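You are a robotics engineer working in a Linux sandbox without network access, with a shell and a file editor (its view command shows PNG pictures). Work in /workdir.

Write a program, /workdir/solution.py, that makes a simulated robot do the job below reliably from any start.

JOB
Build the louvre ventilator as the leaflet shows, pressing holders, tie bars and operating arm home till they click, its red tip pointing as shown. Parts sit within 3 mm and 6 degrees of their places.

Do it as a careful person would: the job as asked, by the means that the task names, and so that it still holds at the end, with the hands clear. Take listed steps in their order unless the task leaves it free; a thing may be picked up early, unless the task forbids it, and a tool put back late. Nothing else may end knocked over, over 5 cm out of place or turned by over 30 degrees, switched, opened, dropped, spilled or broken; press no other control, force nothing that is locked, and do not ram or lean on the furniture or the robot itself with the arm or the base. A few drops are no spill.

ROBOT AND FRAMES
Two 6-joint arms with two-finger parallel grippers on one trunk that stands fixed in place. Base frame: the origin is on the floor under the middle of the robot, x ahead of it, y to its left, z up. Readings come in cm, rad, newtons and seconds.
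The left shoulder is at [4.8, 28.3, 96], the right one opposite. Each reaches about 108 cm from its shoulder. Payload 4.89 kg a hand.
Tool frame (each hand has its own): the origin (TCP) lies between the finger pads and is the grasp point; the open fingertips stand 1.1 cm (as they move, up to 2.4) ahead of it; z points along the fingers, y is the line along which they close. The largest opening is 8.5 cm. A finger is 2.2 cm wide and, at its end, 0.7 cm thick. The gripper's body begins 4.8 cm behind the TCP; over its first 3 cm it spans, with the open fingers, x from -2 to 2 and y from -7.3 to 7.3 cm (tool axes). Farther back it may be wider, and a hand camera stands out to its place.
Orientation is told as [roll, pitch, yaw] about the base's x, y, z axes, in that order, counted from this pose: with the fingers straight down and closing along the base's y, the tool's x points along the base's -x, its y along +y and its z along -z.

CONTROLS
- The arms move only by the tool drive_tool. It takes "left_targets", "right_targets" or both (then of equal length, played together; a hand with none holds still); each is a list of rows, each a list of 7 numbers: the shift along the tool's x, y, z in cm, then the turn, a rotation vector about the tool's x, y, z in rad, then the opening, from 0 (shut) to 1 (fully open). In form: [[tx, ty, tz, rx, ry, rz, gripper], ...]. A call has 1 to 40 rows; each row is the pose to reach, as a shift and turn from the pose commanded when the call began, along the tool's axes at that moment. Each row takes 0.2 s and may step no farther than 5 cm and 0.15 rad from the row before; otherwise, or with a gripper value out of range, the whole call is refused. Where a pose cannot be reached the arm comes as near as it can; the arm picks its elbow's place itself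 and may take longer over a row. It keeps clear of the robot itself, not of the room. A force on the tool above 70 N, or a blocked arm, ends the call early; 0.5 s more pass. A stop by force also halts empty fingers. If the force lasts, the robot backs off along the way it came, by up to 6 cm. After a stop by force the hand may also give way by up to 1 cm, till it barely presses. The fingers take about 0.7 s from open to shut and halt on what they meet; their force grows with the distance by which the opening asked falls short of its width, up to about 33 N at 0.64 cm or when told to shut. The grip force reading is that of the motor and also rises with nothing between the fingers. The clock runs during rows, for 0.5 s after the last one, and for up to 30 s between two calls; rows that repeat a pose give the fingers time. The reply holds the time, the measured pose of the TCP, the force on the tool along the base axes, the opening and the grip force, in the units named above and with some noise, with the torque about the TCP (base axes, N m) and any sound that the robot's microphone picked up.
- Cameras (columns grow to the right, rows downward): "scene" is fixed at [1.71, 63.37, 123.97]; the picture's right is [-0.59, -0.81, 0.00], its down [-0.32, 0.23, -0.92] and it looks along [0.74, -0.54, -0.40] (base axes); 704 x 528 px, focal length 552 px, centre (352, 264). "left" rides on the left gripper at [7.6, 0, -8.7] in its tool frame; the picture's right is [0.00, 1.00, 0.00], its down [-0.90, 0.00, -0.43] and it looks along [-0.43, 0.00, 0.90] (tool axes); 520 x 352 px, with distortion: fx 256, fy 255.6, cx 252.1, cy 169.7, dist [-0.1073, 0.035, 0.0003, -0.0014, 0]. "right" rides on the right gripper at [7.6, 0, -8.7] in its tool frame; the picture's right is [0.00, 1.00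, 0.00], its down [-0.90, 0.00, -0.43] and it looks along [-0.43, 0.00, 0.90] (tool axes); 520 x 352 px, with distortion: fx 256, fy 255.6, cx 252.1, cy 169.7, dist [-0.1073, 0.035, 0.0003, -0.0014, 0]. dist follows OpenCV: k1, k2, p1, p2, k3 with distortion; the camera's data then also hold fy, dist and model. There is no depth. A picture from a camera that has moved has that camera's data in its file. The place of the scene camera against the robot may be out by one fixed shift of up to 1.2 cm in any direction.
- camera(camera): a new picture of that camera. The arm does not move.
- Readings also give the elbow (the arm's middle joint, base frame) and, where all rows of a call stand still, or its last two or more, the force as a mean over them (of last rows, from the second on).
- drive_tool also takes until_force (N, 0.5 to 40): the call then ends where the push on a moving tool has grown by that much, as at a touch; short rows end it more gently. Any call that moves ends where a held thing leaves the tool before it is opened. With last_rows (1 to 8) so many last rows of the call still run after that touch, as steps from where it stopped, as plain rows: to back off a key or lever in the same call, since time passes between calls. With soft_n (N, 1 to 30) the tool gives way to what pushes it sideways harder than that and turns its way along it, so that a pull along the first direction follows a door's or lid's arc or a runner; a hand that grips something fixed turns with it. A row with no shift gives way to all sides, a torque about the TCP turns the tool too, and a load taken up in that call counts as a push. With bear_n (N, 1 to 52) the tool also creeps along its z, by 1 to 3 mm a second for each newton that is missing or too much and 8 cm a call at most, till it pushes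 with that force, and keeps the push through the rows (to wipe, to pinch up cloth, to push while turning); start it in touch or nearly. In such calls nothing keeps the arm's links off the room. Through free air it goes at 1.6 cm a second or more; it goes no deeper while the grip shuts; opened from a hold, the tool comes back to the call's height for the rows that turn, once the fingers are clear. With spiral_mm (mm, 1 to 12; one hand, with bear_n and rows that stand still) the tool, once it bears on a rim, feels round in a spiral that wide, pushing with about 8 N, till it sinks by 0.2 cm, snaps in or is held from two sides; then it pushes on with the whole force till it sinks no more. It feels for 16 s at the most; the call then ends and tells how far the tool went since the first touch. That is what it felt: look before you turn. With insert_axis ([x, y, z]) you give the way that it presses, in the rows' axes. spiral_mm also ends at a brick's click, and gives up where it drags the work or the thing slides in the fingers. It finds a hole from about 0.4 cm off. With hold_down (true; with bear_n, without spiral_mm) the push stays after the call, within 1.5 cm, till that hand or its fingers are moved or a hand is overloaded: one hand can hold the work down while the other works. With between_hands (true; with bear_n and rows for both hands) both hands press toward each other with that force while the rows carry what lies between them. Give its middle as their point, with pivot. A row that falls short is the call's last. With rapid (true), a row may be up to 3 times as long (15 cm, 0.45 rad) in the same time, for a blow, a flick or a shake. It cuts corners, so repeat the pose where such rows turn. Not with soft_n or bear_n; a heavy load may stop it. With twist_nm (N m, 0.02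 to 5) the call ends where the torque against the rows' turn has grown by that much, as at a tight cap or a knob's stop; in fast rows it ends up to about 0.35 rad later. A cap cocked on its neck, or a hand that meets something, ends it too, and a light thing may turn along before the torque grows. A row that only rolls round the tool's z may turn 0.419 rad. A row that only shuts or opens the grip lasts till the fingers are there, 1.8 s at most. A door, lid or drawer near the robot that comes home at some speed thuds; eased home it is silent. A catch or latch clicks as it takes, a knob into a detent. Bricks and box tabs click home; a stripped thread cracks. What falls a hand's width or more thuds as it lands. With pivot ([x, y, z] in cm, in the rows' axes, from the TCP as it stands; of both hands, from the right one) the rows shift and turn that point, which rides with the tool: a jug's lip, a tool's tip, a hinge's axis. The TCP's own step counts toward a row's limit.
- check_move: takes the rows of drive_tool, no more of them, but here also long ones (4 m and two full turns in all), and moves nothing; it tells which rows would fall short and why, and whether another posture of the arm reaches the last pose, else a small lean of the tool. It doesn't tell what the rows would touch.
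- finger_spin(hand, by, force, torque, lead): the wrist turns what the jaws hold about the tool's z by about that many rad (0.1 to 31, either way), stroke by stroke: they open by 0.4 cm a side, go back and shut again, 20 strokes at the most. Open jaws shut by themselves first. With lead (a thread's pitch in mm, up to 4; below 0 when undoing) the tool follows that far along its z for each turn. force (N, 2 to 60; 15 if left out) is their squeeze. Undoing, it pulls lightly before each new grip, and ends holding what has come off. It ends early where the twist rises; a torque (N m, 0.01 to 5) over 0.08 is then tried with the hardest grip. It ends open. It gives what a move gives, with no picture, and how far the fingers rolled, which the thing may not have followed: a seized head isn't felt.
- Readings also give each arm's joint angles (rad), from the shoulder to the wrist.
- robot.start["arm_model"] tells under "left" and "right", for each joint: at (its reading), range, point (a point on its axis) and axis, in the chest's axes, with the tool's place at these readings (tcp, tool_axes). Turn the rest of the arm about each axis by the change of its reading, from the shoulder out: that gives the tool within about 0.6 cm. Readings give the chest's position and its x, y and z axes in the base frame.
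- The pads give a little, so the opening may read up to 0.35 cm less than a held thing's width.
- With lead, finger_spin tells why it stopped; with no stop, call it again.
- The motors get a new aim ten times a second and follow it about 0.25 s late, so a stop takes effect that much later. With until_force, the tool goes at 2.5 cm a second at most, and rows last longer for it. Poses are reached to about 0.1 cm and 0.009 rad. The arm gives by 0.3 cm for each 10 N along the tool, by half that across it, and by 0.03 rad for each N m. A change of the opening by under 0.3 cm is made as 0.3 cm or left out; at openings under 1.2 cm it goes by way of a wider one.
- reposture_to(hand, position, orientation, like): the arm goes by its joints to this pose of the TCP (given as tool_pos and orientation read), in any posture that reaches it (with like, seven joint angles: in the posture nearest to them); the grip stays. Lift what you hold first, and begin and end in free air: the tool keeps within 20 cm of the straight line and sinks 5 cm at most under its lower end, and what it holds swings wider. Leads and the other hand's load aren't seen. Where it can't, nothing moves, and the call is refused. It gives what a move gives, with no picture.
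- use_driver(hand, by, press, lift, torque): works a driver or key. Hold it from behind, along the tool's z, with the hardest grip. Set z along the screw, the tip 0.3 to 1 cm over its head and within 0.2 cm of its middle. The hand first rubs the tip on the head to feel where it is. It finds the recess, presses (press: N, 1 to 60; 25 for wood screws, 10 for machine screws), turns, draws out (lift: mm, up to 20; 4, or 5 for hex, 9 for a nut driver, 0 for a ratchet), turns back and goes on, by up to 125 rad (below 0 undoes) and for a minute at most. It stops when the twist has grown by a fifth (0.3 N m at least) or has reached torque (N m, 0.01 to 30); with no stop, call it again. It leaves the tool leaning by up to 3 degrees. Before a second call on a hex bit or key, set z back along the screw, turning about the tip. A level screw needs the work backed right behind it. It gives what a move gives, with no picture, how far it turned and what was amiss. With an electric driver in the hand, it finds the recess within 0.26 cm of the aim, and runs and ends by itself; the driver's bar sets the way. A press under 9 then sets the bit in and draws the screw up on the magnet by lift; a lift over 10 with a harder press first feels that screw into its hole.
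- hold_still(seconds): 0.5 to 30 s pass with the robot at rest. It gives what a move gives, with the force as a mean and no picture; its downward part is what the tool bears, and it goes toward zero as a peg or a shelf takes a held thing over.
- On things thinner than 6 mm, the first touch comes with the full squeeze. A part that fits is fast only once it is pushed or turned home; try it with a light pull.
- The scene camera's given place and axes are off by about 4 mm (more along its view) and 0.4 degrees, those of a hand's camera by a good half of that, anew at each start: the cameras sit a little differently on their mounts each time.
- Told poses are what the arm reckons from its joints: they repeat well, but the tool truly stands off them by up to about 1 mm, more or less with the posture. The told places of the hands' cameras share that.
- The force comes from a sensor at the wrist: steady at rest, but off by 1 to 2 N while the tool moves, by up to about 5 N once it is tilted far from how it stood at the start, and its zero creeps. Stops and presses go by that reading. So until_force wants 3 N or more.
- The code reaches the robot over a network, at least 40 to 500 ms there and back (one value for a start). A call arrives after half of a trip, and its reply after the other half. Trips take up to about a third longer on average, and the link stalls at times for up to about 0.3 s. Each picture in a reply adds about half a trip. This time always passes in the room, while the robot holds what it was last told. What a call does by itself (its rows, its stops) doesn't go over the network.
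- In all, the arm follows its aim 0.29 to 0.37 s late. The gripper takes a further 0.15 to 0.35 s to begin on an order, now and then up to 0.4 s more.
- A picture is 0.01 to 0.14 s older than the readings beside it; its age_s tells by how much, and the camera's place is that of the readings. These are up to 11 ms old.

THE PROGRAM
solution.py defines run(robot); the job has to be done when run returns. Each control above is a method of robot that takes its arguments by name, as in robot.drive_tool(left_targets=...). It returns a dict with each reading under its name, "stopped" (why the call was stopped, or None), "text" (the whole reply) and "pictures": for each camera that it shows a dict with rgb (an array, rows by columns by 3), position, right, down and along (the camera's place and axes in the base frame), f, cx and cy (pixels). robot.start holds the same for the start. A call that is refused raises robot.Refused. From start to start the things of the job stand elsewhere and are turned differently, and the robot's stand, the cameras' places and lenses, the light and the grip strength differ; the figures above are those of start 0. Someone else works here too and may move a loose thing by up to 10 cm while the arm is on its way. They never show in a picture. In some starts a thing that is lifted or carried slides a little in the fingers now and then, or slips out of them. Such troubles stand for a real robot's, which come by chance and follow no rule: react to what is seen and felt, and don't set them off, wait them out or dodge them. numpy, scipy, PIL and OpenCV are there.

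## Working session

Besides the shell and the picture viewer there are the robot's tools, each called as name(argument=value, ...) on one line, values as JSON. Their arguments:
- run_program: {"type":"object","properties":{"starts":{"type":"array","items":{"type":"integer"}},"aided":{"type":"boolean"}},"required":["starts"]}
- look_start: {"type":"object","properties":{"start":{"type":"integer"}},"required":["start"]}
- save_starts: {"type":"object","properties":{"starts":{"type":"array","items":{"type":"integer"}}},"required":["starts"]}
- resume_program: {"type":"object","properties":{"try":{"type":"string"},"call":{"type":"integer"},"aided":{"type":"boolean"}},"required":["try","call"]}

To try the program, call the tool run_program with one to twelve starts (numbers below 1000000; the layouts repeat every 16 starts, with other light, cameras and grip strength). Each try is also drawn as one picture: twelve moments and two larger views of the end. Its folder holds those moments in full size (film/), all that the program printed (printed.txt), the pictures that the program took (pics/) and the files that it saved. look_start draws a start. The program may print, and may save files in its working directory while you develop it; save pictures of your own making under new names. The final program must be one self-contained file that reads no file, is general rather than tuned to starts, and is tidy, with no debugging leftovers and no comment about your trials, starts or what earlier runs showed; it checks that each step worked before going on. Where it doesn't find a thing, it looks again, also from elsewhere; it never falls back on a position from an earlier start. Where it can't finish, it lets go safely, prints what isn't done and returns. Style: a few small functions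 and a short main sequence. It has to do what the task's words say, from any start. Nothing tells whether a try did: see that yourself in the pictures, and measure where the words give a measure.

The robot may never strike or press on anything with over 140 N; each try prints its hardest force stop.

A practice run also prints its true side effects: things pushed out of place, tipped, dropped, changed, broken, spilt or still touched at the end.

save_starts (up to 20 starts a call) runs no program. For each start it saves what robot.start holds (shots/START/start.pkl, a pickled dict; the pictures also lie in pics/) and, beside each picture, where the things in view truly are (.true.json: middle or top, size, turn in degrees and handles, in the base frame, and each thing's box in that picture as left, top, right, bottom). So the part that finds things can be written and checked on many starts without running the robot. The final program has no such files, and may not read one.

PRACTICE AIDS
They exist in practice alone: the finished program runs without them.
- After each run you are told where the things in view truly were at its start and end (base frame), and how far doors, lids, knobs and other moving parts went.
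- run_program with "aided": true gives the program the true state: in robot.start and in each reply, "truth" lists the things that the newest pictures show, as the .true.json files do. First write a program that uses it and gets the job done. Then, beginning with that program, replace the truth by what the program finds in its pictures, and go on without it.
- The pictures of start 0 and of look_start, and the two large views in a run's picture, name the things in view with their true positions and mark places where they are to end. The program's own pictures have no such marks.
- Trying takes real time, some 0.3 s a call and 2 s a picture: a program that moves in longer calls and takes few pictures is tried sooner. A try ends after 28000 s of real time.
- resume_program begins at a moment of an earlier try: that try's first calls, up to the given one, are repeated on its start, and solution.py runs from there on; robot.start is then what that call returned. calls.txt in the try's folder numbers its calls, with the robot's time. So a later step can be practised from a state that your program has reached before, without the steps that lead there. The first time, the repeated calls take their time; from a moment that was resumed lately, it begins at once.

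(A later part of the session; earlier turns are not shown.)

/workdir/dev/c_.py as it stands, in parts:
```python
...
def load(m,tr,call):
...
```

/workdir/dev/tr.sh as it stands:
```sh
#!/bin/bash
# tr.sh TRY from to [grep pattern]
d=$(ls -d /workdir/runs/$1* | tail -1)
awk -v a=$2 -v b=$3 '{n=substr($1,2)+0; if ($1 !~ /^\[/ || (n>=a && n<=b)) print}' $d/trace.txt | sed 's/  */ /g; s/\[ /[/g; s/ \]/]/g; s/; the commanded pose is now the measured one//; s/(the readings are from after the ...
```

run_program(starts=[55,43,58,59,63,64,66,68,69,70], aided=true)

```text
start 55: the program ran to its end; ended at 2287 s after 1092 calls; force stops 0; side effects: vent lever on the floor; picture: runs/040_start55/film.png
truly, at the start (base frame, cm): frosted slat middle [80.2, 41.6, 78.6], turned -86.0 degrees; frosted slat middle [80.5, 37.6, 78.6], turned -86.0 degrees; frosted slat middle [80.8, 33.6, 78.6], turned -86.0 degrees; frosted slat middle [81.0, 29.6, 78.6], turned -86.0 degrees; frosted slat middle [81.3, 25.6, 78.6], turned -86.0 degrees; blade holder middle [76.4, -26.4, 80.0], turned -86.0 degrees; blade holder middle [76.7, -31.0, 80.0], turned -86.0 degrees; blade holder middle [81.4, -26.1, 80.0], turned -86.0 degrees; blade holder middle [81.7, -30.6, 80.0], turned -86.0 degrees; blade holder middle [86.3, -25.7, 80.0], turned -86.0 degrees; blade holder middle [86.7, -30.3, 80.0], turned -86.0 degrees; blade holder middle [91.3, -25.3, 80.0], turned -86.0 degrees; blade holder middle [91.7, -29.9, 80.0], turned -86.0 degrees; blade holder middle [96.3, -24.9, 80.0], turned -86.0 degrees; blade holder middle [96.7, -29.5, 80.0], turned -86.0 degrees; tie bar middle [87.2, -36.9, 74.5], turned 0.0 degrees
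truly, at the end (base frame, cm): frosted slat middle [77.8, 13.3, 80.4], turned -90.0 degrees; frosted slat middle [77.8, 6.6, 80.4], turned -90.0 degrees; frosted slat middle [77.8, -0.1, 80.4], turned -90.0 degrees; frosted slat middle [77.8, -6.9, 80.4], turned -90.0 degrees; frosted slat middle [77.7, -13.5, 80.4], turned -90.0 degrees; blade holder middle [89.0, 6.6, 80.1], turned -90.0 degrees; blade holder middle [89.0, 13.3, 80.1], turned -90.0 degrees; blade holder middle [89.0, -6.8, 80.1], turned -90.0 degrees; blade holder middle [89.0, -0.1, 80.1], turned -90.0 degrees; blade holder middle [66.4, 13.3, 80.1], turned -90.0 degrees; blade holder middle [89.0, -13.5, 80.1], turned -90.0 degrees; blade holder middle [66.5, -0.1, 80.1], turned -90.0 degrees; blade holder middle [66.5, 6.6, 80.1], turned -90.0 degrees; blade holder middle [66.4, -13.5, 80.1], turned -90.0 degrees; blade holder middle [66.5, -6.8, 80.1], turned -90.0 degrees; tie bar middle [66.4, -0.1, 84.9], turned -90.0 degrees
Trouble: the tie bar is in the way of the fingers.
Trouble: the tie bar has slipped out of the fingers.
Trouble: the near tie bar goes in without a click; it may be upside down.
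Trouble: the operating arm has slipped out of the fingers.
Trouble: cannot find the operating arm.
cent call last):
  File "solution.py", line 1726, in run
    _run(rec)
    ~~~~^^^^^
  File "solution.py", line 1518, in run
    persist(bench, fill, place)
    ~~~~~~~^^^^^^^^^^^^^^^^^^^^
  File "solution.py", line 1503, in persist
    clear_up(bench)
    ~~~~~~~~^^^^^^^
  File "solution.py", line 1436, in clear_up
    bench.find_again(thing)
    ~~~~~~~~~~~~~~~~^^^^^^^
  File "solution.py", line 894, in find_again
    self.look_for(thing, pictures, (x - half, x + half, y - half, y + half), is_part)
    ~~~~~~~~~~~~~^^^^^^^^^^^^^^^^^^^^^^^^^^^^^^^^^^^^^^^^^^^^^^^^^^^^^^^^^^^^^^^^^^^^
  File "solution.py", line 1710, in _look_for
    raise RuntimeError('lost twice')
RuntimeError: lost twice

calls 1092 t 2287 real 2353 cpu 293

start 43: the program ran to its end; ended at 1874 s after 839 calls; force stops 0; side effects: none; picture: runs/040_start43/film.png
truly, at the start (base frame, cm): frosted slat middle [78.6, 40.3, 78.6], turned -76.0 degrees; frosted slat middle [79.5, 36.4, 78.6], turned -76.0 degrees; frosted slat middle [80.4, 32.5, 78.6], turned -76.0 degrees; frosted slat middle [81.4, 28.6, 78.6], turned -76.0 degrees; frosted slat middle [82.3, 24.7, 78.6], turned -76.0 degrees; blade holder middle [75.9, -29.5, 80.0], turned -93.0 degrees; blade holder middle [75.7, -34.1, 80.0], turned -93.0 degrees; blade holder middle [80.9, -29.8, 80.0], turned -93.0 degrees; blade holder middle [80.7, -34.4, 80.0], turned -93.0 degrees; blade holder middle [85.9, -30.0, 80.0], turned -93.0 degrees; blade holder middle [85.7, -34.6, 80.0], turned -93.0 degrees; blade holder middle [90.9, -30.3, 80.0], turned -93.0 degrees; blade holder middle [90.7, -34.9,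 80.0], turned -93.0 degrees; blade holder middle [95.9, -30.5, 80.0], turned -93.0 degrees; blade holder middle [95.7, -35.1, 80.0], turned -93.0 degrees; tie bar middle [94.9, -42.1, 74.5], turned 4.0 degrees
truly, at the end (base frame, cm): frosted slat middle [76.9, 8.3, 80.4], turned -90.0 degrees; frosted slat middle [77.0, 1.7, 80.4], turned -90.0 degrees; frosted slat middle [76.9, -5.1, 80.4], turned -90.0 degrees; frosted slat middle [76.9, -11.8, 80.4], turned -90.0 degrees; frosted slat middle [76.9, -18.4, 80.4], turned -90.0 degrees; blade holder middle [88.2, 1.7, 80.1], turned -90.0 degrees; blade holder middle [88.2, 8.4, 80.1], turned -90.0 degrees; blade holder middle [88.2, -11.7, 80.1], turned -90.0 degrees; blade holder middle [88.2, -5.0, 80.1], turned -90.0 degrees; blade holder middle [65.6, 8.4, 80.1], turned -90.0 degrees; blade holder middle [88.2, -18.4, 80.1], turned -90.0 degrees; blade holder middle [65.6, -5.0, 80.1], turned -90.0 degrees; blade holder middle [65.6, 1.7, 80.1], turned -90.0 degrees; blade holder middle [65.6, -18.4, 80.1], turned -90.0 degrees; blade holder middle [65.7, -11.7, 80.1], turned -90.0 degrees; tie bar middle [65.6, -5.0, 84.9], turned 90.0 degrees
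Trouble: the tie bar is not where it was.
Trouble: the tie bar has slipped out of the fingers.
calls 839 t 1874 real 1709 cpu 78

start 58: the program ran to its end; ended at 1763 s after 765 calls; force stops 0; side effects: none; picture: runs/040_start58/film.png
truly, at the start (base frame, cm): frosted slat middle [82.6, 54.5, 78.6], turned -113.0 degrees; frosted slat middle [81.0, 50.8, 78.6], turned -113.0 degrees; frosted slat middle [79.5, 47.1, 78.6], turned -113.0 degrees; frosted slat middle [77.9, 43.4, 78.6], turned -113.0 degrees; frosted slat middle [76.3, 39.8, 78.6], turned -113.0 degrees; blade holder middle [82.3, -17.8, 80.0], turned -84.0 degrees; blade holder middle [82.8, -22.4, 80.0], turned -84.0 degrees; blade holder middle [87.3, -17.3, 80.0], turned -84.0 degrees; blade holder middle [87.8, -21.9, 80.0], turned -84.0 degrees; blade holder middle [92.3, -16.8, 80.0], turned -84.0 degrees; blade holder middle [92.8, -21.4, 80.0], turned -84.0 degrees; blade holder middle [97.3, -16.2, 80.0], turned -84.0 degrees; blade holder middle [97.7, -20.8, 80.0], turned -84.0 degrees; blade holder middle [102.2, -15.7, 80.0], turned -84.0 degrees; blade holder middle [102.7, -20.3, 80.0], turned -84.0 degrees; tie bar middle [86.5, -32.0, 74.5], turned 11.0 degrees
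truly, at the end (base frame, cm): frosted slat middle [77.9, -3.3, 80.4], turned 90.0 degrees; frosted slat middle [77.8, 3.3, 80.4], turned 90.0 degrees; frosted slat middle [77.8, 10.1, 80.4], turned -90.0 degrees; frosted slat middle [77.7, 16.8, 80.4], turned 90.0 degrees; frosted slat middle [77.7, 23.4, 80.4], turned 90.0 degrees; blade holder middle [89.0, 23.6, 80.1], turned -89.0 degrees; blade holder middle [89.0, 16.9, 80.1], turned -90.0 degrees; blade holder middle [89.1, 3.5, 80.1], turned -89.0 degrees; blade holder middle [89.1, 10.2, 80.1], turned -90.0 degrees; blade holder middle [66.4, 23.4, 80.1], turned -89.0 degrees; blade holder middle [89.1, -3.2, 80.1], turned -89.0 degrees; blade holder middle [66.5, 10.0, 80.1], turned -90.0 degrees; blade holder middle [66.4, 16.7, 80.1], turned -89.0 degrees; blade holder middle [66.6, -3.4, 80.1], turned -89.0 degrees; blade holder middle [66.6, 3.3, 80.1], turned -90.0 degrees; tie bar middle [66.4, 10.0, 84.9], turned -89.0 degrees
calls 765 t 1762 real 1652 cpu 64

start 59: the program ran to its end; ended at 1493 s after 738 calls; force stops 0; side effects: none; picture: runs/040_start59/film.png
truly, at the start (base frame, cm): frosted slat middle [78.6, 40.3, 78.6], turned -76.0 degrees; frosted slat middle [79.5, 36.4, 78.6], turned -76.0 degrees; frosted slat middle [80.4, 32.5, 78.6], turned -76.0 degrees; frosted slat middle [81.4, 28.6, 78.6], turned -76.0 degrees; frosted slat middle [82.3, 24.7, 78.6], turned -76.0 degrees; blade holder middle [75.9, -29.6, 80.0], turned -93.0 degrees; blade holder middle [75.7, -34.2, 80.0], turned -93.0 degrees; blade holder middle [80.9, -29.8, 80.0], turned -93.0 degrees; blade holder middle [80.7, -34.4, 80.0], turned -93.0 degrees; blade holder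 middle [85.9, -30.1, 80.0], turned -93.0 degrees; blade holder middle [85.7, -34.7, 80.0], turned -93.0 degrees; blade holder middle [90.9, -30.3, 80.0], turned -93.0 degrees; blade holder middle [90.7, -34.9, 80.0], turned -93.0 degrees; blade holder middle [95.9, -30.6, 80.0], turned -93.0 degrees; blade holder middle [95.7, -35.1, 80.0], turned -93.0 degrees; tie bar middle [94.9, -42.2, 74.5], turned 4.0 degrees
truly, at the end (base frame, cm): frosted slat middle [77.1, 8.3, 80.4], turned -90.0 degrees; frosted slat middle [77.1, 1.7, 80.4], turned -90.0 degrees; frosted slat middle [77.0, -5.0, 80.4], turned -90.0 degrees; frosted slat middle [77.0, -11.7, 80.4], turned -90.0 degrees; frosted slat middle [77.0, -18.5, 80.4], turned -90.0 degrees; blade holder middle [88.3, 1.7, 80.1], turned -90.0 degrees; blade holder middle [88.3, 8.4, 80.1], turned -89.0 degrees; blade holder middle [88.4, -11.7, 80.1], turned -89.0 degrees; blade holder middle [88.3, -5.0, 80.1], turned -90.0 degrees; blade holder middle [65.7, 8.4, 80.1], turned -90.0 degrees; blade holder middle [88.4, -18.4, 80.1], turned -89.0 degrees; blade holder middle [65.8, -5.0, 80.1], turned -90.0 degrees; blade holder middle [65.8, 1.7, 80.1], turned -90.0 degrees; blade holder middle [65.8, -18.4, 80.1], turned -90.0 degrees; blade holder middle [65.8, -11.7, 80.1], turned -89.0 degrees; tie bar middle [65.7, -5.0, 84.9], turned -90.0 degrees
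calls 738 t 1493 real 1434 cpu 62

start 63: the program ran to its end; ended at 2046 s after 901 calls; force stops 0; side effects: none; picture: runs/040_start63/film.png
truly, at the start (base frame, cm): frosted slat middle [82.2, 54.1, 78.6], turned -60.0 degrees; frosted slat middle [84.3, 50.7, 78.6], turned -60.0 degrees; frosted slat middle [86.3, 47.2, 78.6], turned -60.0 degrees; frosted slat middle [88.3, 43.8, 78.6], turned -60.0 degrees; frosted slat middle [90.4, 40.4, 78.6], turned -60.0 degrees; blade holder middle [80.5, -17.0, 80.0], turned -88.0 degrees; blade holder middle [80.6, -21.6, 80.0], turned -88.0 degrees; blade holder middle [85.5, -16.8, 80.0], turned -88.0 degrees; blade holder middle [85.6, -21.4, 80.0], turned -88.0 degrees; blade holder middle [90.4, -16.7, 80.0], turned -88.0 degrees; blade holder middle [90.6, -21.3, 80.0], turned -88.0 degrees; blade holder middle [95.4, -16.5, 80.0], turned -88.0 degrees; blade holder middle [95.6, -21.1, 80.0], turned -88.0 degrees; blade holder middle [100.4, -16.4, 80.0], turned -88.0 degrees; blade holder middle [100.6, -21.0, 80.0], turned -88.0 degrees; tie bar middle [84.4, -29.8, 74.5], turned -4.0 degrees
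truly, at the end (base frame, cm): frosted slat middle [82.8, 23.4, 80.4], turned -90.0 degrees; frosted slat middle [82.9, 16.7, 80.4], turned -90.0 degrees; frosted slat middle [82.9, 10.0, 80.4], turned -90.0 degrees; frosted slat middle [82.9, 3.4, 80.4], turned -90.0 degrees; frosted slat middle [82.8, -3.3, 80.4], turned -90.0 degrees; blade holder middle [94.1, 23.5, 80.1], turned -89.0 degrees; blade holder middle [94.1, 16.8, 80.1], turned -89.0 degrees; blade holder middle [94.1, 10.1, 80.1], turned -90.0 degrees; blade holder middle [94.1, 3.4, 80.1], turned -90.0 degrees; blade holder middle [71.4, 23.4, 80.1], turned -90.0 degrees; blade holder middle [94.1, -3.3, 80.1], turned -90.0 degrees; blade holder middle [71.5, 10.0, 80.1], turned -90.0 degrees; blade holder middle [71.5, 16.7, 80.1], turned -90.0 degrees; blade holder middle [71.6, -3.4, 80.1], turned -90.0 degrees; blade holder middle [71.5, 3.3, 80.1], turned -90.0 degrees; tie bar middle [94.1, 10.1, 84.9], turned -90.0 degrees
Trouble: the tie bar has slipped out of the fingers.
Trouble: the operating arm has slipped out of the fingers.
Trouble: the operating arm is in the way of the fingers.
calls 901 t 2046 real 1837 cpu 97

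start 64: the program ran to its end; ended at 2006 s after 990 calls; force stops 0; side effects: none; picture: runs/040_start64/film.png
truly, at the start (base frame, cm): frosted slat middle [73.7, 53.0, 78.6], turned -98.0 degrees; frosted slat middle [73.1, 49.1, 78.6], turned -98.0 degrees; frosted slat middle [72.5, 45.1, 78.6], turned -98.0 degrees; frosted slat middle [71.9, 41.2, 78.6], turned -98.0 degrees; frosted slat middle [71.3, 37.2, 78.6], turned -98.0 degrees; blade holder middle [65.7, -13.3, 80.0], turned -103.0 degrees; blade holder middle [64.6, -17.8, 80.0], turned -103.0 degrees; blade holder middle [70.5, -14.5, 80.0], turned -103.0 degrees; blade holder middle [69.5, -18.9, 80.0], turned -103.0 degrees; blade holder middle [75.4, -15.6, 80.0], turned -103.0 degrees; blade holder middle [74.3, -20.1, 80.0], turned -103.0 degrees; blade holder middle [80.3, -16.7, 80.0], turned -103.0 degrees; blade holder middle [79.2, -21.2, 80.0], turned -103.0 degrees; blade holder middle [85.1, -17.9, 80.0], turned -103.0 degrees; blade holder middle [84.1, -22.4, 80.0], turned -103.0 degrees; tie bar middle [77.5, -27.0, 74.5], turned 0.0 degrees
truly, at the end (base frame, cm): frosted slat middle [77.0, -3.4, 80.4], turned 90.0 degrees; frosted slat middle [77.1, 3.3, 80.4], turned 90.0 degrees; frosted slat middle [76.9, 10.0, 80.4], turned -90.0 degrees; frosted slat middle [77.0, 16.7, 80.4], turned -90.0 degrees; frosted slat middle [77.0, 23.4, 80.4], turned -90.0 degrees; blade holder middle [88.3, 16.7, 80.1], turned -90.0 degrees; blade holder middle [88.3, 10.0, 80.1], turned -90.0 degrees; blade holder middle [88.3, 3.3, 80.1], turned -90.0 degrees; blade holder middle [65.8, 23.4, 80.1], turned -90.0 degrees; blade holder middle [88.3,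 -3.4, 80.1], turned -90.0 degrees; blade holder middle [65.7, 10.0, 80.1], turned -90.0 degrees; blade holder middle [65.8, 16.7, 80.1], turned -90.0 degrees; blade holder middle [65.7, -3.4, 80.1], turned -90.0 degrees; blade holder middle [65.8, 3.3, 80.1], turned -90.0 degrees; tie bar middle [65.7, 10.0, 84.9], turned 90.0 degrees; tie bar middle [88.3, 10.0, 84.9], turned 90.0 degrees
Trouble: the operating arm has slipped out of the fingers.
Trouble: the operating arm has slipped out of the fingers.
Trouble: the operating arm does not go in.
Trouble: the operating arm is not where it was.
Trouble: the operating arm goes in without a click; it may be upside down.
calls 990 t 2006 real 1988 cpu 99

start 66: the program ran to its end; ended at 1517 s after 743 calls; force stops 0; side effects: none; picture: runs/040_start66/film.png
truly, at the start (base frame, cm): frosted slat middle [91.5, 41.6, 78.6], turned -110.0 degrees; frosted slat middle [90.1, 37.8, 78.6], turned -110.0 degrees; frosted slat middle [88.8, 34.0, 78.6], turned -110.0 degrees; frosted slat middle [87.4, 30.3, 78.6], turned -110.0 degrees; frosted slat middle [86.0, 26.5, 78.6], turned -110.0 degrees; blade holder middle [71.3, -26.1, 80.0], turned -92.0 degrees; blade holder middle [71.1, -30.7, 80.0], turned -92.0 degrees; blade holder middle [76.2, -26.3, 80.0], turned -92.0 degrees; blade holder middle [76.1, -30.9, 80.0], turned -92.0 degrees; blade holder middle [81.2, -26.5, 80.0], turned -92.0 degrees; blade holder middle [81.1, -31.1, 80.0], turned -92.0 degrees; blade holder middle [86.2, -26.7, 80.0], turned -92.0 degrees; blade holder middle [86.1, -31.3, 80.0], turned -92.0 degrees; blade holder middle [91.2, -26.9, 80.0], turned -92.0 degrees; blade holder middle [91.1,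 -31.5, 80.0], turned -92.0 degrees; tie bar middle [77.6, -37.7, 74.5], turned -2.0 degrees
truly, at the end (base frame, cm): frosted slat middle [76.9, -13.3, 80.4], turned -90.0 degrees; frosted slat middle [77.1, -6.7, 80.4], turned -90.0 degrees; frosted slat middle [77.1, 0.0, 80.4], turned 90.0 degrees; frosted slat middle [77.0, 6.7, 80.4], turned -90.0 degrees; frosted slat middle [77.1, 13.4, 80.4], turned -90.0 degrees; blade holder middle [88.3, 13.4, 80.1], turned -90.0 degrees; blade holder middle [88.3, 6.7, 80.1], turned -90.0 degrees; blade holder middle [88.3, -6.7, 80.1], turned -90.0 degrees; blade holder middle [88.3, 0.0, 80.1], turned -90.0 degrees; blade holder middle [65.7, 13.4, 80.1], turned -90.0 degrees; blade holder middle [88.3, -13.4, 80.1], turned -90.0 degrees; blade holder middle [65.7, 0.0, 80.1], turned -90.0 degrees; blade holder middle [65.7, 6.7, 80.1], turned -90.0 degrees; blade holder middle [65.7, -13.3, 80.1], turned -90.0 degrees; blade holder middle [65.7, -6.7, 80.1], turned -90.0 degrees; tie bar middle [88.3, 0.0, 84.9], turned 90.0 degrees
Trouble: the operating arm has slipped out of the fingers.
calls 743 t 1517 real 1483 cpu 74

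start 68: the program ran to its end; ended at 1527 s after 787 calls; force stops 0; side effects: none; picture: runs/040_start68/film.png
truly, at the start (base frame, cm): frosted slat middle [89.3, 35.1, 78.6], turned -116.0 degrees; frosted slat middle [87.6, 31.5, 78.6], turned -116.0 degrees; frosted slat middle [85.9, 27.9, 78.6], turned -116.0 degrees; frosted slat middle [84.1, 24.3, 78.6], turned -116.0 degrees; frosted slat middle [82.4, 20.7, 78.6], turned -116.0 degrees; blade holder middle [70.2, -30.1, 80.0], turned -85.0 degrees; blade holder middle [70.6, -34.7, 80.0], turned -85.0 degrees; blade holder middle [75.1, -29.6, 80.0], turned -85.0 degrees; blade holder middle [75.6, -34.2, 80.0], turned -85.0 degrees; blade holder middle [80.1, -29.2, 80.0], turned -85.0 degrees; blade holder middle [80.5, -33.7, 80.0], turned -85.0 degrees; blade holder middle [85.1, -28.7, 80.0], turned -85.0 degrees; blade holder middle [85.5, -33.3, 80.0], turned -85.0 degrees; blade holder middle [90.1, -28.2, 80.0], turned -85.0 degrees; blade holder middle [90.5, -32.8, 80.0], turned -85.0 degrees; tie bar middle [81.2, -51.2, 74.5], turned -10.0 degrees
truly, at the end (base frame, cm): frosted slat middle [76.9, -18.4, 80.4], turned -90.0 degrees; frosted slat middle [77.0, -11.7, 80.4], turned -90.0 degrees; frosted slat middle [76.9, -5.0, 80.4], turned 90.0 degrees; frosted slat middle [77.0, 1.7, 80.4], turned -90.0 degrees; frosted slat middle [77.0, 8.4, 80.4], turned -90.0 degrees; blade holder middle [88.3, 1.7, 80.1], turned -90.0 degrees; blade holder middle [88.3, 8.4, 80.1], turned -90.0 degrees; blade holder middle [88.3, -11.7, 80.1], turned -90.0 degrees; blade holder middle [88.3, -5.0, 80.1], turned -89.0 degrees; blade holder middle [65.7, 8.4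, 80.1], turned -90.0 degrees; blade holder middle [88.3, -18.4, 80.1], turned -90.0 degrees; blade holder middle [65.7, -5.0, 80.1], turned -90.0 degrees; blade holder middle [65.7, 1.7, 80.1], turned -90.0 degrees; blade holder middle [65.7, -18.3, 80.1], turned -90.0 degrees; blade holder middle [65.7, -11.7, 80.1], turned -90.0 degrees; tie bar middle [88.3, -5.0, 84.9], turned 90.0 degrees
Trouble: the slat has slipped out of the fingers.
Trouble: the tie bar is not where it was.
calls 787 t 1527 real 1455 cpu 69

start 69: the program ran to its end; ended at 1512 s after 781 calls; force stops 0; side effects: none; picture: runs/040_start69/film.png
truly, at the start (base frame, cm): frosted slat middle [82.8, 41.2, 78.6], turned -68.0 degrees; frosted slat middle [84.3, 37.4, 78.6], turned -68.0 degrees; frosted slat middle [85.8, 33.7, 78.6], turned -68.0 degrees; frosted slat middle [87.3, 30.0, 78.6], turned -68.0 degrees; frosted slat middle [88.8, 26.3, 78.6], turned -68.0 degrees; blade holder middle [75.4, -23.8, 80.0], turned -87.0 degrees; blade holder middle [75.7, -28.4, 80.0], turned -87.0 degrees; blade holder middle [80.4, -23.6, 80.0], turned -87.0 degrees; blade holder middle [80.7, -28.1, 80.0], turned -87.0 degrees; blade holder middle [85.4, -23.3, 80.0], turned -87.0 degrees; blade holder middle [85.7, -27.9, 80.0], turned -87.0 degrees; blade holder middle [90.4, -23.1, 80.0], turned -87.0 degrees; blade holder middle [90.7, -27.7, 80.0], turned -87.0 degrees; blade holder middle [95.4, -22.8, 80.0], turned -87.0 degrees; blade holder middle [95.7, -27.4, 80.0], turned -87.0 degrees; tie bar middle [87.0, -35.4, 74.5], turned 175.0 degrees
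truly, at the end (base frame, cm): frosted slat middle [77.0, 13.4, 80.4], turned -90.0 degrees; frosted slat middle [77.0, 6.7, 80.4], turned -90.0 degrees; frosted slat middle [77.0, 0.0, 80.4], turned -90.0 degrees; frosted slat middle [77.0, -6.7, 80.4], turned -90.0 degrees; frosted slat middle [77.0, -13.3, 80.4], turned -90.0 degrees; blade holder middle [88.3, 13.4, 80.1], turned -90.0 degrees; blade holder middle [88.3, 6.7, 80.1], turned -90.0 degrees; blade holder middle [88.2, -6.7, 80.1], turned -90.0 degrees; blade holder middle [88.3, 0.0, 80.1], turned -90.0 degrees; blade holder middle [65.8, 13.4, 80.1], turned -90.0 degrees; blade holder middle [88.3, -13.4, 80.1], turned -90.0 degrees; blade holder middle [65.8, 0.0, 80.1], turned -90.0 degrees; blade holder middle [65.8, 6.7, 80.1], turned -90.0 degrees; blade holder middle [65.7, -13.4, 80.1], turned -90.0 degrees; blade holder middle [65.7, -6.7, 80.1], turned -90.0 degrees; tie bar middle [65.7, 0.0, 84.9], turned -90.0 degrees
Trouble: the tie bar is not where it was.
Trouble: the operating arm has slipped out of the fingers.
calls 781 t 1512 real 1424 cpu 72

start 70: the program ran to its end; ended at 1742 s after 795 calls; force stops 0; side effects: none; picture: runs/040_start70/film.png
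truly, at the start (base frame, cm): frosted slat middle [84.0, 54.7, 78.6], turned -85.0 degrees; frosted slat middle [84.4, 50.7, 78.6], turned -85.0 degrees; frosted slat middle [84.7, 46.7, 78.6], turned -85.0 degrees; frosted slat middle [85.0, 42.7, 78.6], turned -85.0 degrees; frosted slat middle [85.3, 38.8, 78.6], turned -85.0 degrees; blade holder middle [75.4, -7.7, 80.0], turned -94.0 degrees; blade holder middle [75.1, -12.2, 80.0], turned -94.0 degrees; blade holder middle [80.4, -8.0, 80.0], turned -94.0 degrees; blade holder middle [80.1, -12.6, 80.0], turned -94.0 degrees; blade holder middle [85.4, -8.3, 80.0], turned -94.0 degrees; blade holder middle [85.1, -12.9, 80.0], turned -94.0 degrees; blade holder middle [90.4, -8.6, 80.0], turned -94.0 degrees; blade holder middle [90.1, -13.2, 80.0], turned -94.0 degrees; blade holder middle [95.4, -9.0, 80.0], turned -94.0 degrees; blade holder middle [95.1, -13.6, 80.0], turned -94.0 degrees; tie bar middle [106.6, -23.2, 74.5], turned -6.0 degrees
truly, at the end (base frame, cm): frosted slat middle [77.8, 8.3, 80.4], turned -90.0 degrees; frosted slat middle [77.8, 21.7, 80.4], turned -90.0 degrees; frosted slat middle [77.8, 28.4, 80.4], turned -90.0 degrees; frosted slat middle [77.7, 15.0, 80.4], turned -90.0 degrees; frosted slat middle [77.8, 1.6, 80.4], turned -90.0 degrees; blade holder middle [89.1, 28.4, 80.1], turned -90.0 degrees; blade holder middle [89.0, 21.7, 80.1], turned -90.0 degrees; blade holder middle [89.0, 15.0, 80.1], turned -90.0 degrees; blade holder middle [89.0, 8.3, 80.1], turned -90.0 degrees; blade holder middle [66.5, 28.4, 80.1], turned -90.0 degrees; blade holder middle [89.1, 1.6, 80.1], turned -90.0 degrees; blade holder middle [66.5, 15.0, 80.1], turned -90.0 degrees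; blade holder middle [66.5, 21.7, 80.1], turned -90.0 degrees; blade holder middle [66.5, 1.6, 80.1], turned -90.0 degrees; blade holder middle [66.5, 8.3, 80.1], turned -90.0 degrees; tie bar middle [66.5, 15.0, 84.9], turned 90.0 degrees
calls 795 t 1742 real 1617 cpu 66
```

```bash
cd /workdir && for s in 55 63 64 66 69; do echo == $s; grep -n '!!' runs/040_start$s/trace.txt | grep -v fill | cut -c1-140; done; echo; grep -c 'slipped' runs/03[5-9]*/printed.txt | grep -v ':0'; grep -h 'slipped' runs/0[23]*/printed.txt | sort | uniq -c
```

```text
== 55
1013:[630] !! take Moved the tie bar is in the way of the fingers
1295:[763] !! drive Moved the tie bar has slipped out of the fingers
1730:[1014] !! drive Moved the operating arm has slipped out of the fingers
1731:[1014] !! take Moved the operating arm has slipped out of the fingers
== 63
1205:[750] !! drive Moved the tie bar has slipped out of the fingers
1206:[750] !! take Moved the tie bar has slipped out of the fingers
1389:[841] !! drive Moved the operating arm has slipped out of the fingers
1460:[854] !! take Moved the operating arm is in the way of the fingers
== 64
1194:[738] !! drive Moved the operating arm has slipped out of the fingers
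1195:[738] !! take Moved the operating arm has slipped out of the fingers
1266:[754] !! drive Moved the operating arm has slipped out of the fingers
1267:[754] !! take Moved the operating arm has slipped out of the fingers
1461:[837] !! bring_in Trouble the operating arm does not go in
1483:[851] !! take Moved the operating arm is not where it was
== 66
1155:[698] !! drive Moved the operating arm has slipped out of the fingers
1156:[698] !! take Moved the operating arm has slipped out of the fingers
== 69
965:[598] !! take Moved the tie bar is not where it was
1248:[736] !! drive Moved the operating arm has slipped out of the fingers
1249:[736] !! take Moved the operating arm has slipped out of the fingers

runs/035_start40/printed.txt:1
runs/035_start42/printed.txt:1
runs/038_start50/printed.txt:1
runs/039_start59/printed.txt:1
runs/039_start64/printed.txt:1
runs/039_start66/printed.txt:1
      3 Trouble: the slat has slipped out of the fingers.
      6 Trouble: the tie bar has slipped out of the fingers.
```

```bash
cd /workdir && for s in 55 63 64 66 69; do echo == $s; n=$(grep -E '!!.*operating arm has slipped' runs/040_start$s/trace.txt | head -1 | sed 's/^\[\([0-9]*\)\].*/\1/'); dev/tr.sh 040_start$s $((n-7)) $((n+1)) 'drive|!!|TEXT|choose|operating' 260; done
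```

```text
== 55
[1007] drive r [63.7 -30.33 89.44 -0.14 0.38 -69.61] miss [0.02 0.03 0.02] F [-0.5 0.7 1.1] [-0.09 -0.08 -0.02] w 8.53 
[1008] fit operating arm p1/1 n142 s0.69 w0.62 [63.67 -30.33 74. 0. 0. -69.58] d [-0.01 0.03 0. 0. 0. 0.13] 
[1009] drive r [63.64 -30.41 89.42 0.03 -0.42 -69.61] miss [-0.03 -0.08 -0.02] F [-0.4 0.2 1.1] [-0.01 -0.07 -0.02] w 2.75 
[1010] drive r [63.69 -30.26 77.67 0.01 0.31 -69.56] miss [0.02 0.07 0.02] F [-0.3 0.2 1.5] [-0.02 -0.06 -0.02] w 2.75 
[1011] fit operating arm p1/1 n138 s0.58 w0.47 [63.75 -30.4 74. 0. 0. -69.66] d [0.08 -0.07 0. 0. 0. -0.08] 
[1012] drive r [63.68 -30.4 77.1 -0.01 -0.31 -69.61] miss [-0.07 -0. -0.05] F [-0.3 0.5 1.] [-0.06 -0.07 -0.01] w 2.75 
[1013] drive r [63.68 -30.41 77.1 -0.01 -0.31 -69.61] miss [0. -0.01 0.] F [-0.4 0.2 1.1] [-0.02 -0.08 -0.02] w 1.60 
[1014] TEXT heard: thud
[1014] !! drive Moved the operating arm has slipped out of the fingers
[1014] !! take Moved the operating arm has slipped out of the fingers
[1014] !! fill Moved the operating arm has slipped out of the fingers
[1015] drive r [63.79 -30.35 89.91 0.07 0.15 -69.61] miss [-0.03 0.01 -0.01] F [0. 0.6 0.4] [-0.07 -0.02 -0.04] w 0.00 
<run_path>.Trouble: cannot find the operating arm
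== 63
[834] fit operating arm p1/1 n136 s0.87 w0.77 [74.85 -23.8 74. 0. 0. 127.63] d [0.01 0.05 0. 0. 0. 0.19] 
[835] drive r [74.83 -23.74 89.47 -0.18 -0.14 127.43] miss [-0.02 0.06 -0.02] F [0.4 -0.1 -0.1] [0.03 0.08 0.02] w 2.73 
[836] drive r [74.86 -23.71 77.65 0.16 0.27 127.88] miss [0.01 0.09 0.] F [0.2 -0.2 0.5] [0.02 0.07 0.05] w 2.73 
[837] fit operating arm p1/1 n135 s0.73 w0.54 [74.76 -23.78 74. 0. 0. 127.57] d [-0.09 0.01 0. 0. 0. -0.06] 
[838] drive r [74.72 -23.79 77.14 0.31 -0.41 127.37] miss [-0.04 -0.01 -0.01] F [0.6 -0.2 0.7] [0.02 0.12 0.04] w 2.73 
[839] drive r [74.72 -23.79 77.15 0.31 -0.41 127.37] miss [0. 0. 0.01] F [0.3 -0.2 0.8] [0.01 0.09 0.03] w 1.59 
[840] drive r [74.75 -23.74 90.11 -0.27 0.16 127.43] miss [0. 0.03 -0.03] F [0.3 -0.1 -0.6] [0.01 0.06 0.01] w 1.59 
[841] TEXT heard: thud
[841] !! drive Moved the operating arm has slipped out of the fingers
[841] !! fill Moved the operating arm has slipped out of the fingers
== 64
[731] drive r [58.34 -13.78 89.47 -0.25 -0.07 79.81] miss [-0.05 0.05 0.05] F [1. 0.3 -0.2] [-0.05 0.11 0.] w 8.48 
[732] fit operating arm p1/1 n144 s0.86 w0.77 [58.41 -13.82 74. 0. 0. 79.68] d [0.02 0.02 0. 0. 0. -0.12] 
[733] drive r [58.44 -13.83 89.48 0.3 0.06 79.41] miss [0.03 -0.01 0.01] F [0.5 0.5 0.] [-0.1 0.04 0.03] w 2.72 
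[734] drive r [58.36 -13.86 77.65 -0.34 0.06 79.7] miss [-0.05 -0.04 0.] F [1. -0.8 0.] [0.07 0.11 0.02] w 2.72 
[735] fit operating arm p1/1 n145 s0.78 w0.66 [58.41 -13.74 74. 0. 0. 79.68] d [-0. 0.08 0. 0. 0. -0.] 
[736] drive r [58.47 -13.71 77.12 0.13 -0.26 79.7] miss [0.06 0.03 -0.03] F [0.8 0.3 0.5] [-0.07 0.08 0.03] w 2.72 
[737] drive r [58.47 -13.71 77.11 0.13 -0.26 79.7] miss [0. 0. -0.01] F [0.6 0. 0.7] [-0.03 0.04 0.04] w 1.60 
[738] !! drive Moved the operating arm has slipped out of the fingers
[738] !! take Moved the operating arm has slipped out of the fingers
[738] !! fill Moved the operating arm has slipped out of the fingers
[739] drive r [58.44 -13.75 89.94 0.13 -0.26 79.7] miss [-0.02 -0.03 0.01] F [0.8 -0.6 -0.7] [0.06 0.11 0.01] w 0.00 
== 66
[691] drive r [66.13 -23.13 89.4 -0.11 0.04 -112.01] miss [-0.07 0.06 -0.02] F [-1. 1. -0.8] [-0.15 -0.2 -0.02] w 8.51 
[692] fit operating arm p1/1 n143 s0.74 w0.69 [66.26 -23.21 74. 0. 0. -112.51] d [0.07 -0.02 0. 0. 0. -0.47] 
[693] drive r [66.3 -23.25 89.44 -0.11 0.04 -112.53] miss [0.04 -0.04 0.04] F [-1.2 0.9 -0.3] [-0.13 -0.19 -0.03] w 2.77 
[694] drive r [66.28 -23.22 77.67 -0.11 0.04 -112.53] miss [0.02 -0.01 0.02] F [-0.9 0.6 0.3] [-0.1 -0.16 -0.06] w 2.77 
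[695] fit operating arm p1/1 n135 s0.62 w0.61 [66.24 -23.28 74. 0. 0. -112.36] d [-0.02 -0.08 0. 0. 0. 0.15] 
[696] drive r [66.27 -23.26 77.17 0.33 -0.26 -112.47] miss [0.03 0.02 0.02] F [-1. 0.3 0.6] [-0.06 -0.19 -0.02] w 2.77 
[697] drive r [66.3 -23.24 77.08 0.28 -0.37 -112.47] miss [0.03 0.02 -0.09] F [-0.9 0.6 0.7] [-0.08 -0.19 -0.01] w 1.58 
[698] TEXT heard: thud
[698] !! drive Moved the operating arm has slipped out of the fingers
[698] !! take Moved the operating arm has slipped out of the fingers
[698] !! fill Moved the operating arm has slipped out of the fingers
[699] drive r [63.22 -24.14 101.13 1.82 1.58 -51.68] miss [-0.01 0.04 0.01] F [-1.1 0.7 -1.1] [-0.1 -0.18 -0.05] w 8.51 
== 69
[729] drive r [61.82 -24.87 89.43 -0.11 -0.04 -71.79] miss [-0.01 0.02 0.01] F [0.2 -0.1 0.5] [-0.01 0.04 0.02] w 8.52 
[730] fit operating arm p1/1 n143 s0.77 w0.65 [61.83 -24.89 74. 0. 0. -71.73] d [-0. 0. 0. 0. 0. 0.26] 
[731] drive r [61.82 -24.86 89.43 -0.11 -0.04 -71.91] miss [-0.01 0.03 0.] F [0.1 0. 0.2] [-0.01 0.03 0.03] w 2.76 
[732] drive r [61.79 -24.88 77.67 0.35 0.23 -71.91] miss [-0.04 0.01 0.02] F [0. -0.5 0.4] [0.08 0. 0.04] w 2.76 
[733] fit operating arm p1/1 n137 s0.69 w0.55 [61.81 -24.92 74. 0. 0. -71.75] d [-0.02 -0.03 0. 0. 0. -0.02] 
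[734] drive r [61.78 -24.87 77.15 -0.09 0.09 -71.91] miss [-0.03 0.05 0.] F [-0.4 -0.1 0.8] [0.02 -0.04 0.02] w 2.76 
[735] drive r [61.78 -24.87 77.16 -0.09 0.09 -71.91] miss [0. 0. 0.01] F [-0.3 -0.3 0.8] [0.05 -0.02 0.02] w 1.60 
[736] !! drive Moved the operating arm has slipped out of the fingers
[736] !! take Moved the operating arm has slipped out of the fingers
[736] !! fill Moved the operating arm has slipped out of the fingers
[737] drive r [61.79 -24.92 89.94 -0.14 0.07 -71.91] miss [-0.01 -0.02 0.02] F [-0.5 -0.3 -0.3] [0.04 -0.06 0.] w 0.00 
```

```bash
cd /workdir/dev && python - <<'EOF'
import pickle,numpy as np
np.set_printoptions(precision=2,suppress=True,linewidth=200)
for s,cs in ((55,(763,1014)),(63,(750,841)),(64,(738,754)),(66,(698,)),(69,(736,))):
    st,rec=pickle.load(open(f'/workdir/runs/040_start{s}/record.pkl','rb'))
    for c in cs:
        name,kw,r=rec[c-1]; p=rec[c-2][2]
        print(s,c,'t',p['t'],r['t'],'from',p['right_tool_pos'],'to',r['right_tool_pos'],'w',p['right_gripper_width'],r['right_gripper_width'],'ff',p['right_finger_force'],'rows',len(kw.get('right_targets',[])), str(r['stopped'])[:150])
EOF
```

```text
55 763 t 1500.3 1502.3 from [92.31, -35.5, 89.77] to [82.97, -28.38, 90.12] w 1.41 0.0 ff 33.0 rows 16 stopped in row 6 (right hand): the held thing left the tool; the commanded pose is now the measured one
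55 1014 t 2048.1 2050.0 from [63.68, -30.41, 77.1] to [63.82, -30.36, 87.26] w 1.6 0.0 ff 32.3 rows 9 stopped in row 6 (right hand): the held thing left the tool; the commanded pose is now the measured one
63 750 t 1661.2 1662.9 from [82.33, -39.6, 76.55] to [82.27, -39.55, 83.2] w 1.41 0.0 ff 35.6 rows 9 stopped in row 4 (right hand): the held thing left the tool; the commanded pose is now the measured one
63 841 t 1872.9 1875.2 from [74.75, -23.74, 90.11] to [75.69, -20.18, 90.17] w 1.59 0.0 ff 35.9 rows 14 stopped in row 7 (right hand): the held thing left the tool; the commanded pose is now the measured one
64 738 t 1385.7 1387.1 from [58.47, -13.71, 77.11] to [58.46, -13.72, 83.69] w 1.6 0.0 ff 41.0 rows 9 stopped in row 4 (right hand): the held thing left the tool; the commanded pose is now the measured one
64 754 t 1427.8 1429.8 from [58.35, -13.86, 77.09] to [58.39, -13.88, 90.09] w 1.6 0.0 ff 41.2 rows 9 stopped in row 8 (right hand): the held thing left the tool; the commanded pose is now the measured one
66 698 t 1405.1 1407.2 from [66.3, -23.24, 77.08] to [66.27, -23.24, 90.15] w 1.58 0.0 ff 31.3 rows 9 stopped in row 8 (right hand): the held thing left the tool; the commanded pose is now the measured one
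69 736 t 1415.4 1416.8 from [61.78, -24.87, 77.16] to [61.8, -24.9, 85.13] w 1.6 0.0 ff 29.8 rows 8 stopped in row 5 (right hand): the held thing left the tool; the commanded pose is now the measured one
```

```bash
cd /workdir/dev && cat ../src/1_shapes.py
```

```text
"""Builds the louvre ventilator: holders, slats, tie bars and operating arm, in the leaflet's order.

Every thing is a known set of boxes. It is found by matching the edges of those boxes to the
pictures of the hand cameras, and it is looked at again just before it is taken or fitted.
Lengths are in cm, angles in rad, forces in N; a pose is a 4 x 4 matrix in the base frame.
"""
import collections
import contextlib
import functools
import itertools

import cv2
import numpy as np
from numpy.linalg import inv, norm
from scipy import ndimage, optimize
from scipy.spatial.transform import Rotation

TABLE = 74.0
PITCH = 6.7          # from socket to socket along a row
ROW = 11.3           # from the middle of the frame to a row of sockets
FULL_OPENING = 8.5


# ---------------------------------------------------------------- poses

def pose(position=(0, 0, 0), turn=(0, 0, 0)):
    matrix = np.eye(4)
    matrix[:3, :3] = Rotation.from_rotvec(turn).as_matrix()
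    matrix[:3, 3] = position
    return matrix


def shift(x=0.0, y=0.0, z=0.0):
    return pose((x, y, z))


def roll(angle):
    return pose(turn=(angle, 0, 0))


def pitch(angle):
    return pose(turn=(0, angle, 0))


def yaw(angle):
    return pose(turn=(0, 0, angle))


def carry(matrix, points):
    return np.asarray(points, float) @ matrix[:3, :3].T + matrix[:3, 3]


def turn_of(matrix):
    return Rotation.from_matrix(matrix[:3, :3]).as_rotvec()


def unit(vectors):
    return vectors / (norm(vectors, axis=-1, keepdims=True) + 1e-12)


# ---------------------------------------------------------------- shapes

def box(half_x, half_y, bottom, top, x=0.0, y=0.0):
    return [(x - half_x, y - half_y, bottom), (x + half_x, y + half_y, top)]


def tube(outer, inner, bottom, top, x=0.0, y=0.0):
    """Four walls round an upright rectangular hole; outer and inner are half sizes."""
    thick, middle = np.subtract(outer, inner) / 2, np.add(outer, inner) / 2
    return [wall for side in (1, -1) for wall in (
        box(thick[0], outer[1], bottom, top, x + side * middle[0], y),
        box(inner[0], thick[1], bottom, top, x, y + side * middle[1]))]


class Shape:
    """A solid made of boxes, with points along its edges.

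    paints name the colour of some of its boxes; holes are the middles and radii of round rims;
    within the box bevelled its edges are too soft to be seen.
    """

    def __init__(self, name, boxes, paints=(), holes=(), bevelled=box(0, 0, 0, 0)):
        self.name, self.paints = name, paints
        self.low, self.high = np.array(boxes, float).transpose(1, 0, 2)
        edges = [edge for corners in zip(self.low, self.high) for edge in self.box_edges(*corners)]
        points, tangents = (np.vstack(column) for column in zip(*edges))
        corner = self.is_corner(points, tangents) & ~((points > bevelled[0]) & (points < bevelled[1])).all(1)
        rims = [self.hole_edge(*hole) for hole in holes]
        self.points = np.vstack([points[corner]] + [rim[0] for rim in rims])
        self.tangents = np.vstack([tangents[corner]] + [rim[1] for rim in rims])

    @staticmethod
    def box_edges(low, high):
        for axis, *ends in itertools.product(range(3), (low, high), (low, high)):
            length = high[axis] - low[axis]
            count = int(3.5 * np.sqrt(length)) + 1
            points = np.empty((count, 3))
            points[:, axis] = low[axis] + length * (np.arange(count) + 0.8) / (count + 0.6)
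            for other, end in zip(((axis + 1) % 3, (axis + 2) % 3), ends):
                points[:, other] = end[other]
            yield points, np.tile(np.eye(3)[axis], (count, 1))

    @staticmethod
    def hole_edge(middle, radius):
        angles = np.linspace(0, 2 * np.pi, 12, endpoint=False)
        outward = np.c_[np.cos(angles), np.sin(angles), 0 * angles]
        return middle + radius * outward, np.cross((0, 0, 1), outward)

    def is_corner(self, points, tangents):
        """Tells true edges from seams: one or three of the four quarters round them are solid."""
        first, second = np.roll(tangents, 1, 1), np.roll(tangents, 2, 1)
        solid = sum(self.distances(points + 0.01 * (a * first + b * second)) == 0
                    for a, b in itertools.product((1, -1), repeat=2))
        return solid % 2 == 1

    def distances(self, points):
        beyond = np.maximum(self.low - points[:, None], points[:, None] - self.high)
        return norm(np.maximum(beyond, 0), axis=2).min(1)


SOCKETS = [(row * ROW, k * PITCH) for row in (1, -1) for k in (2, 1, 0, -1, -2)]
TAB = (-5.0, -18.0)

FRAME = Shape('frame', [
    *tube((14.27, 18.97), (12.92, 17.03), 0, 3.55),
    *(box(1.61, 17.03, 0, 0.3, x=side * 11.31) for side in (1, -1)),
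    *(wall for place in SOCKETS for wall in tube((1.49, 1.11), (0.84, 0.48), 0.3, 2.2, *place)),
    box(0.6, 0.25, 3.55, 4.8, *TAB)], paints=[('dark', 0), ('dark', 1), ('dark', 2), ('dark', 3)])
HOLDER = Shape('holder', [
    box(0.8, 0.45, 0, 1.6), box(1.1, 0.69, 1.6, 2.0), box(0.2, 0.25, 2.0, 9.9),
    box(1.1, 0.22, 2.0, 9.72, y=0.47), box(1.1, 0.22, 2.0, 9.72, y=-0.47), box(0.17, 0.17, 9.9, 10.9)],
    paints=[('grey', 3), ('grey', 4)], bevelled=box(1.2, 0.68, 9.2, 9.95))
SLAT = Shape('slat', [box(11.0, 0.2, 0, 7.6)], paints=[('green', 0)])
BAR = Shape('tie bar', [box(15.0, 0.7, 0, 1.0)], paints=[('grey', 0)],
            holes=[((k * PITCH, 0, z), 0.25) for k in range(-2, 3) for z in (0.0, 1.0)])
LEVER = Shape('operating arm', [
    box(1.65, 0.77, 0.08, 1.42, x=6.27), box(1.72, 0.42, 0.45, 1.22, x=2.9),
    *tube((1.18, 0.79), (0.66, 0.31), 0, 1.55)], paints=[('red', 0), ('dark', 1), ('dark', 3)])
BLOCK = Shape('block', [box(12.0, 4.2, 0, 2.1)], paints=[('brown', 0)])
RACK = Shape('rack', [box(0.9, 9.45, 0, 2.9, x=side * 7.0) for side in (1, -1)])


def lying(shape, turn):
    """The pose of a shape, turned so, that lies on a level top with its middle over the origin."""
    points = carry(turn, shape.points)
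    return pose(-(points.min(0) + points.max(0) * (1, 1, 0)) / (2, 2, 1)) @ turn


# The ways in which each kind of part can lie with its length along x.
LYING = {shape: [lying(shape, roll(k * np.pi / 2) @ pitch(np.pi / 2 * (shape is HOLDER))) for k in quarter_turns]
         for shape, quarter_turns in ((HOLDER, (1, 0)), (SLAT, (1,)), (BAR, (0, 1, 2)), (LEVER, (0, 1, 2)))}

# The seats in which each kind of part can rest on each stand.
SEATS = {
    (HOLDER, BLOCK): [shift(5.0 * k, 2.3 * side, 0.5) for k in range(-2, 3) for side in (1, -1)],
    (SLAT, RACK): [shift(0, 4.0 * k, 0.8) for k in range(-2, 3)],
    (BAR, BLOCK): [shift(x, 0, 2.1) @ yaw(heading) for heading in (0, np.pi / 2) for x in (0, -7, 7)],
    (BAR, RACK): [shift(0, y, 2.9) for y in (-6, 6)],
    (LEVER, BLOCK): [shift(x, 0, 2.1) @ yaw(k * np.pi / 4) @ way
                     for way in LYING[LEVER][:2] for x in (0, -6, 6) for k in range(8)],
}


def fingertip(opening):
    """How far the fingertips stand ahead of the TCP."""
    return np.sqrt(5.75 ** 2 - (opening / 2 - 0.57) ** 2) - 3.3


@functools.lru_cache(maxsize=None)
def gripper_shape(opening):
    tip, half = fingertip(opening), opening / 2
    fingers = [link for side in (1, -1) for link in (
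        box(1.1, 0.37, tip - 3.75, tip, y=side * (half + 0.37)),
        box(0.8, 0.6, tip - 3.75, tip - 1.9, y=side * (half + 0.8)),
        box(1.4, 0.9, tip - 4.15, tip - 3.75, y=side * (half + 0.9)),
        box(1.4, 1.25, tip - 4.6, tip - 4.15, y=side * (half + 1.25)),
        box(1.95, 1.3 + 0.15 * half, tip - 5.6, tip - 4.6, y=side * (1.8 + 0.85 * half)),
        box(1.95, 1.85 + 0.14 * half, tip - 6.6, tip - 5.6, y=side * (2.35 + 0.59 * half)),
        box(1.95, 2.0 + half / 8, -9.5, tip - 6.6, y=side * (half * 0.125 + 4.3)))]
    return Shape('gripper', [*fingers, box(3.6, 3.9, -19.0, -7.0), box(2.0, 1.8, -11.5, -7.6, x=7.9)])


class Thing:
    """A shape somewhere in the room; it moves with its base (a thing or a hand), if it has one."""

    def __init__(self, shape, where, base=None):
        self.shape = shape
        self.put(where, base)

    def put(self, where, base):
        self.base = base
        self.local = where if base is None else inv(base.pose) @ where

    @property
    def pose(self):
        return self.local if self.base is None else self.base.pose @ self.local

    @property
    def outline(self):
        return carry(self.pose, self.shape.points)

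    @property
    def middle(self):
        return carry(self.pose, (self.shape.low.min(0) + self.shape.high.max(0)) / 2)

    @property
    def upright(self):
        return self.pose[2, 2] > 0.75

    def distance(self, points, limit):
        """The least distance from the points to this thing, or the limit if that is less."""
        points = carry(inv(self.pose), points)
        low, high = self.shape.low.min(0) - limit, self.shape.high.max(0) + limit
        points = points[((points > low) & (points < high)).all(1)]
        return min(limit, self.shape.distances(points).min()) if len(points) else limit

    def gap(self, other, limit):
        return min(self.distance(other.outline, limit), other.distance(self.outline, limit))

    def hides(self, points, eye, margin=-0.01):
        """Which of the points this thing, grown by the margin, hides from the eye."""
        back = inv(self.pose)
        points = carry(back, points)
        sight = (carry(back, eye) - points + 1e-9)[:, None]
        first = (self.shape.low - margin - points[:, None]) / sight
        second = (self.shape.high + margin - points[:, None]) / sight
        enter, leave = np.minimum(first, second).max(2), np.maximum(first, second).min(2)
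        before_lens = 1 - 2.5 / norm(sight, axis=2)
        return (np.minimum(leave, before_lens) > np.maximum(enter, 0)).any(1)
```

```bash
cd /workdir && dev/tr.sh 040_start64 738 990 '!!|TEXT|choose|locate|seen_seated|FILLED|line_up|feel_in|push_down|press_home|is_seated|pass_over|set_down|lay_aside' 170 | grep -v '!! fill' | head -90
```

```text
[738] !! drive Moved the operating arm has slipped out of the fingers
[738] !! take Moved the operating arm has slipped out of the fingers
[746] seen_seated False [58.47 -13.76 80.57 -0.06 -0.34 79.7] 3.7s
[746] locate operating arm True [58.44 -14.01 73.98 -0.34 -1.55 79.28] 7.2s
[746] choose ('right', array([58.44, -14.01, 73.98, -0.34, -1.55, 79.28]), 'hold', array([0. , 0. , 3.15, 0. , 0. , 0.]), 0.0) 0.0s
[754] !! drive Moved the operating arm has slipped out of the fingers
[754] !! take Moved the operating arm has slipped out of the fingers
[761] seen_seated False [58.48 -13.9 86.98 -0.37 -1.68 79.18] 3.8s
[761] locate operating arm True [55.36 -21.11 74.74 41.66 79.5 62.93] 7.8s
[761] choose ('right', array([55.36, -21.11, 74.74, 41.66, 79.5 , 62.93]), 'hold', array([0. , 0. , 3.15, 0. , 0. , 0.]), 0.0, 'left', array([59. , -15.66, 77.11, 0.92, -
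[779] pass_over 0.1s
[786] line_up 0.4s
[789] feel_in 0.0s
[792] line_up 0.4s
[795] feel_in 0.0s
[798] line_up 0.4s
[801] feel_in 0.0s
[804] line_up 0.4s
[807] feel_in 0.0s
[810] line_up 0.4s
[813] feel_in 0.0s
[816] line_up 0.4s
[819] feel_in 0.0s
[822] line_up 0.4s
[825] feel_in 0.0s
[828] line_up 0.4s
[831] feel_in 0.0s
[834] line_up 0.4s
[837] feel_in 0.0s
[837] !! bring_in Trouble the operating arm does not go in
[846] set_down 0.2s
[846] choose ('right', array([78.18, -18.76, 76.1 , 0. , 0. , 166.66]), 'hold', array([0. , 0. , 3.15, 0. , 0. , 0.]), 0.0) 0.0s
[851] !! take Moved the operating arm is not where it was
[860] locate block True [74.87 -17.99 74. 0. 0. 166.68] 0.4s
[867] seen_seated True [77.9 -19.48 76.96 -87.5 21.53 166.19] 3.6s
[867] choose ('left', array([77.9 , -19.48, 76.96, -87.5 , 21.53, 166.19]), 'hold', array([0. , 0. , 3.15, 0. , 0. , 0.]), 0.0, 'right', array([71.17, -17.02, 79.44, -6.0
[887] pass_over 0.1s
[895] line_up 0.4s
[899] feel_in 0.0s
[916] push_down 0.1s
[917] press_home 0.1s
[920] is_seated True 0.1s
[920] choose ('right', array([71.92, -7.97, 77.68, -0. , -0.25, -0.42]), 'hold', array([6.56, 0. , 3.33, 0. , 0. , 0.]), 0.0) 0.2s
[938] set_down 0.3s
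[938] lay_aside 0.8s
[938] choose ('right', array([78.11, -18.76, 77.65, -175.14, 41.55, 166.65]), 'hold', array([0.28, 0. , 3.32, 0. , 12. , 0.]), 0.0, 'left', array([70.65, -17. , 78.95, -1
[960] pass_over 0.2s
[968] line_up 0.4s
[972] feel_in 0.0s
[982] TEXT heard: snap
[983] push_down 0.0s
[984] press_home 0.0s
[987] is_seated True 0.0s
[987] FILLED operating arm [72.02 -8.04 77.74 -0. -0.62 -0.62] t 1995
```

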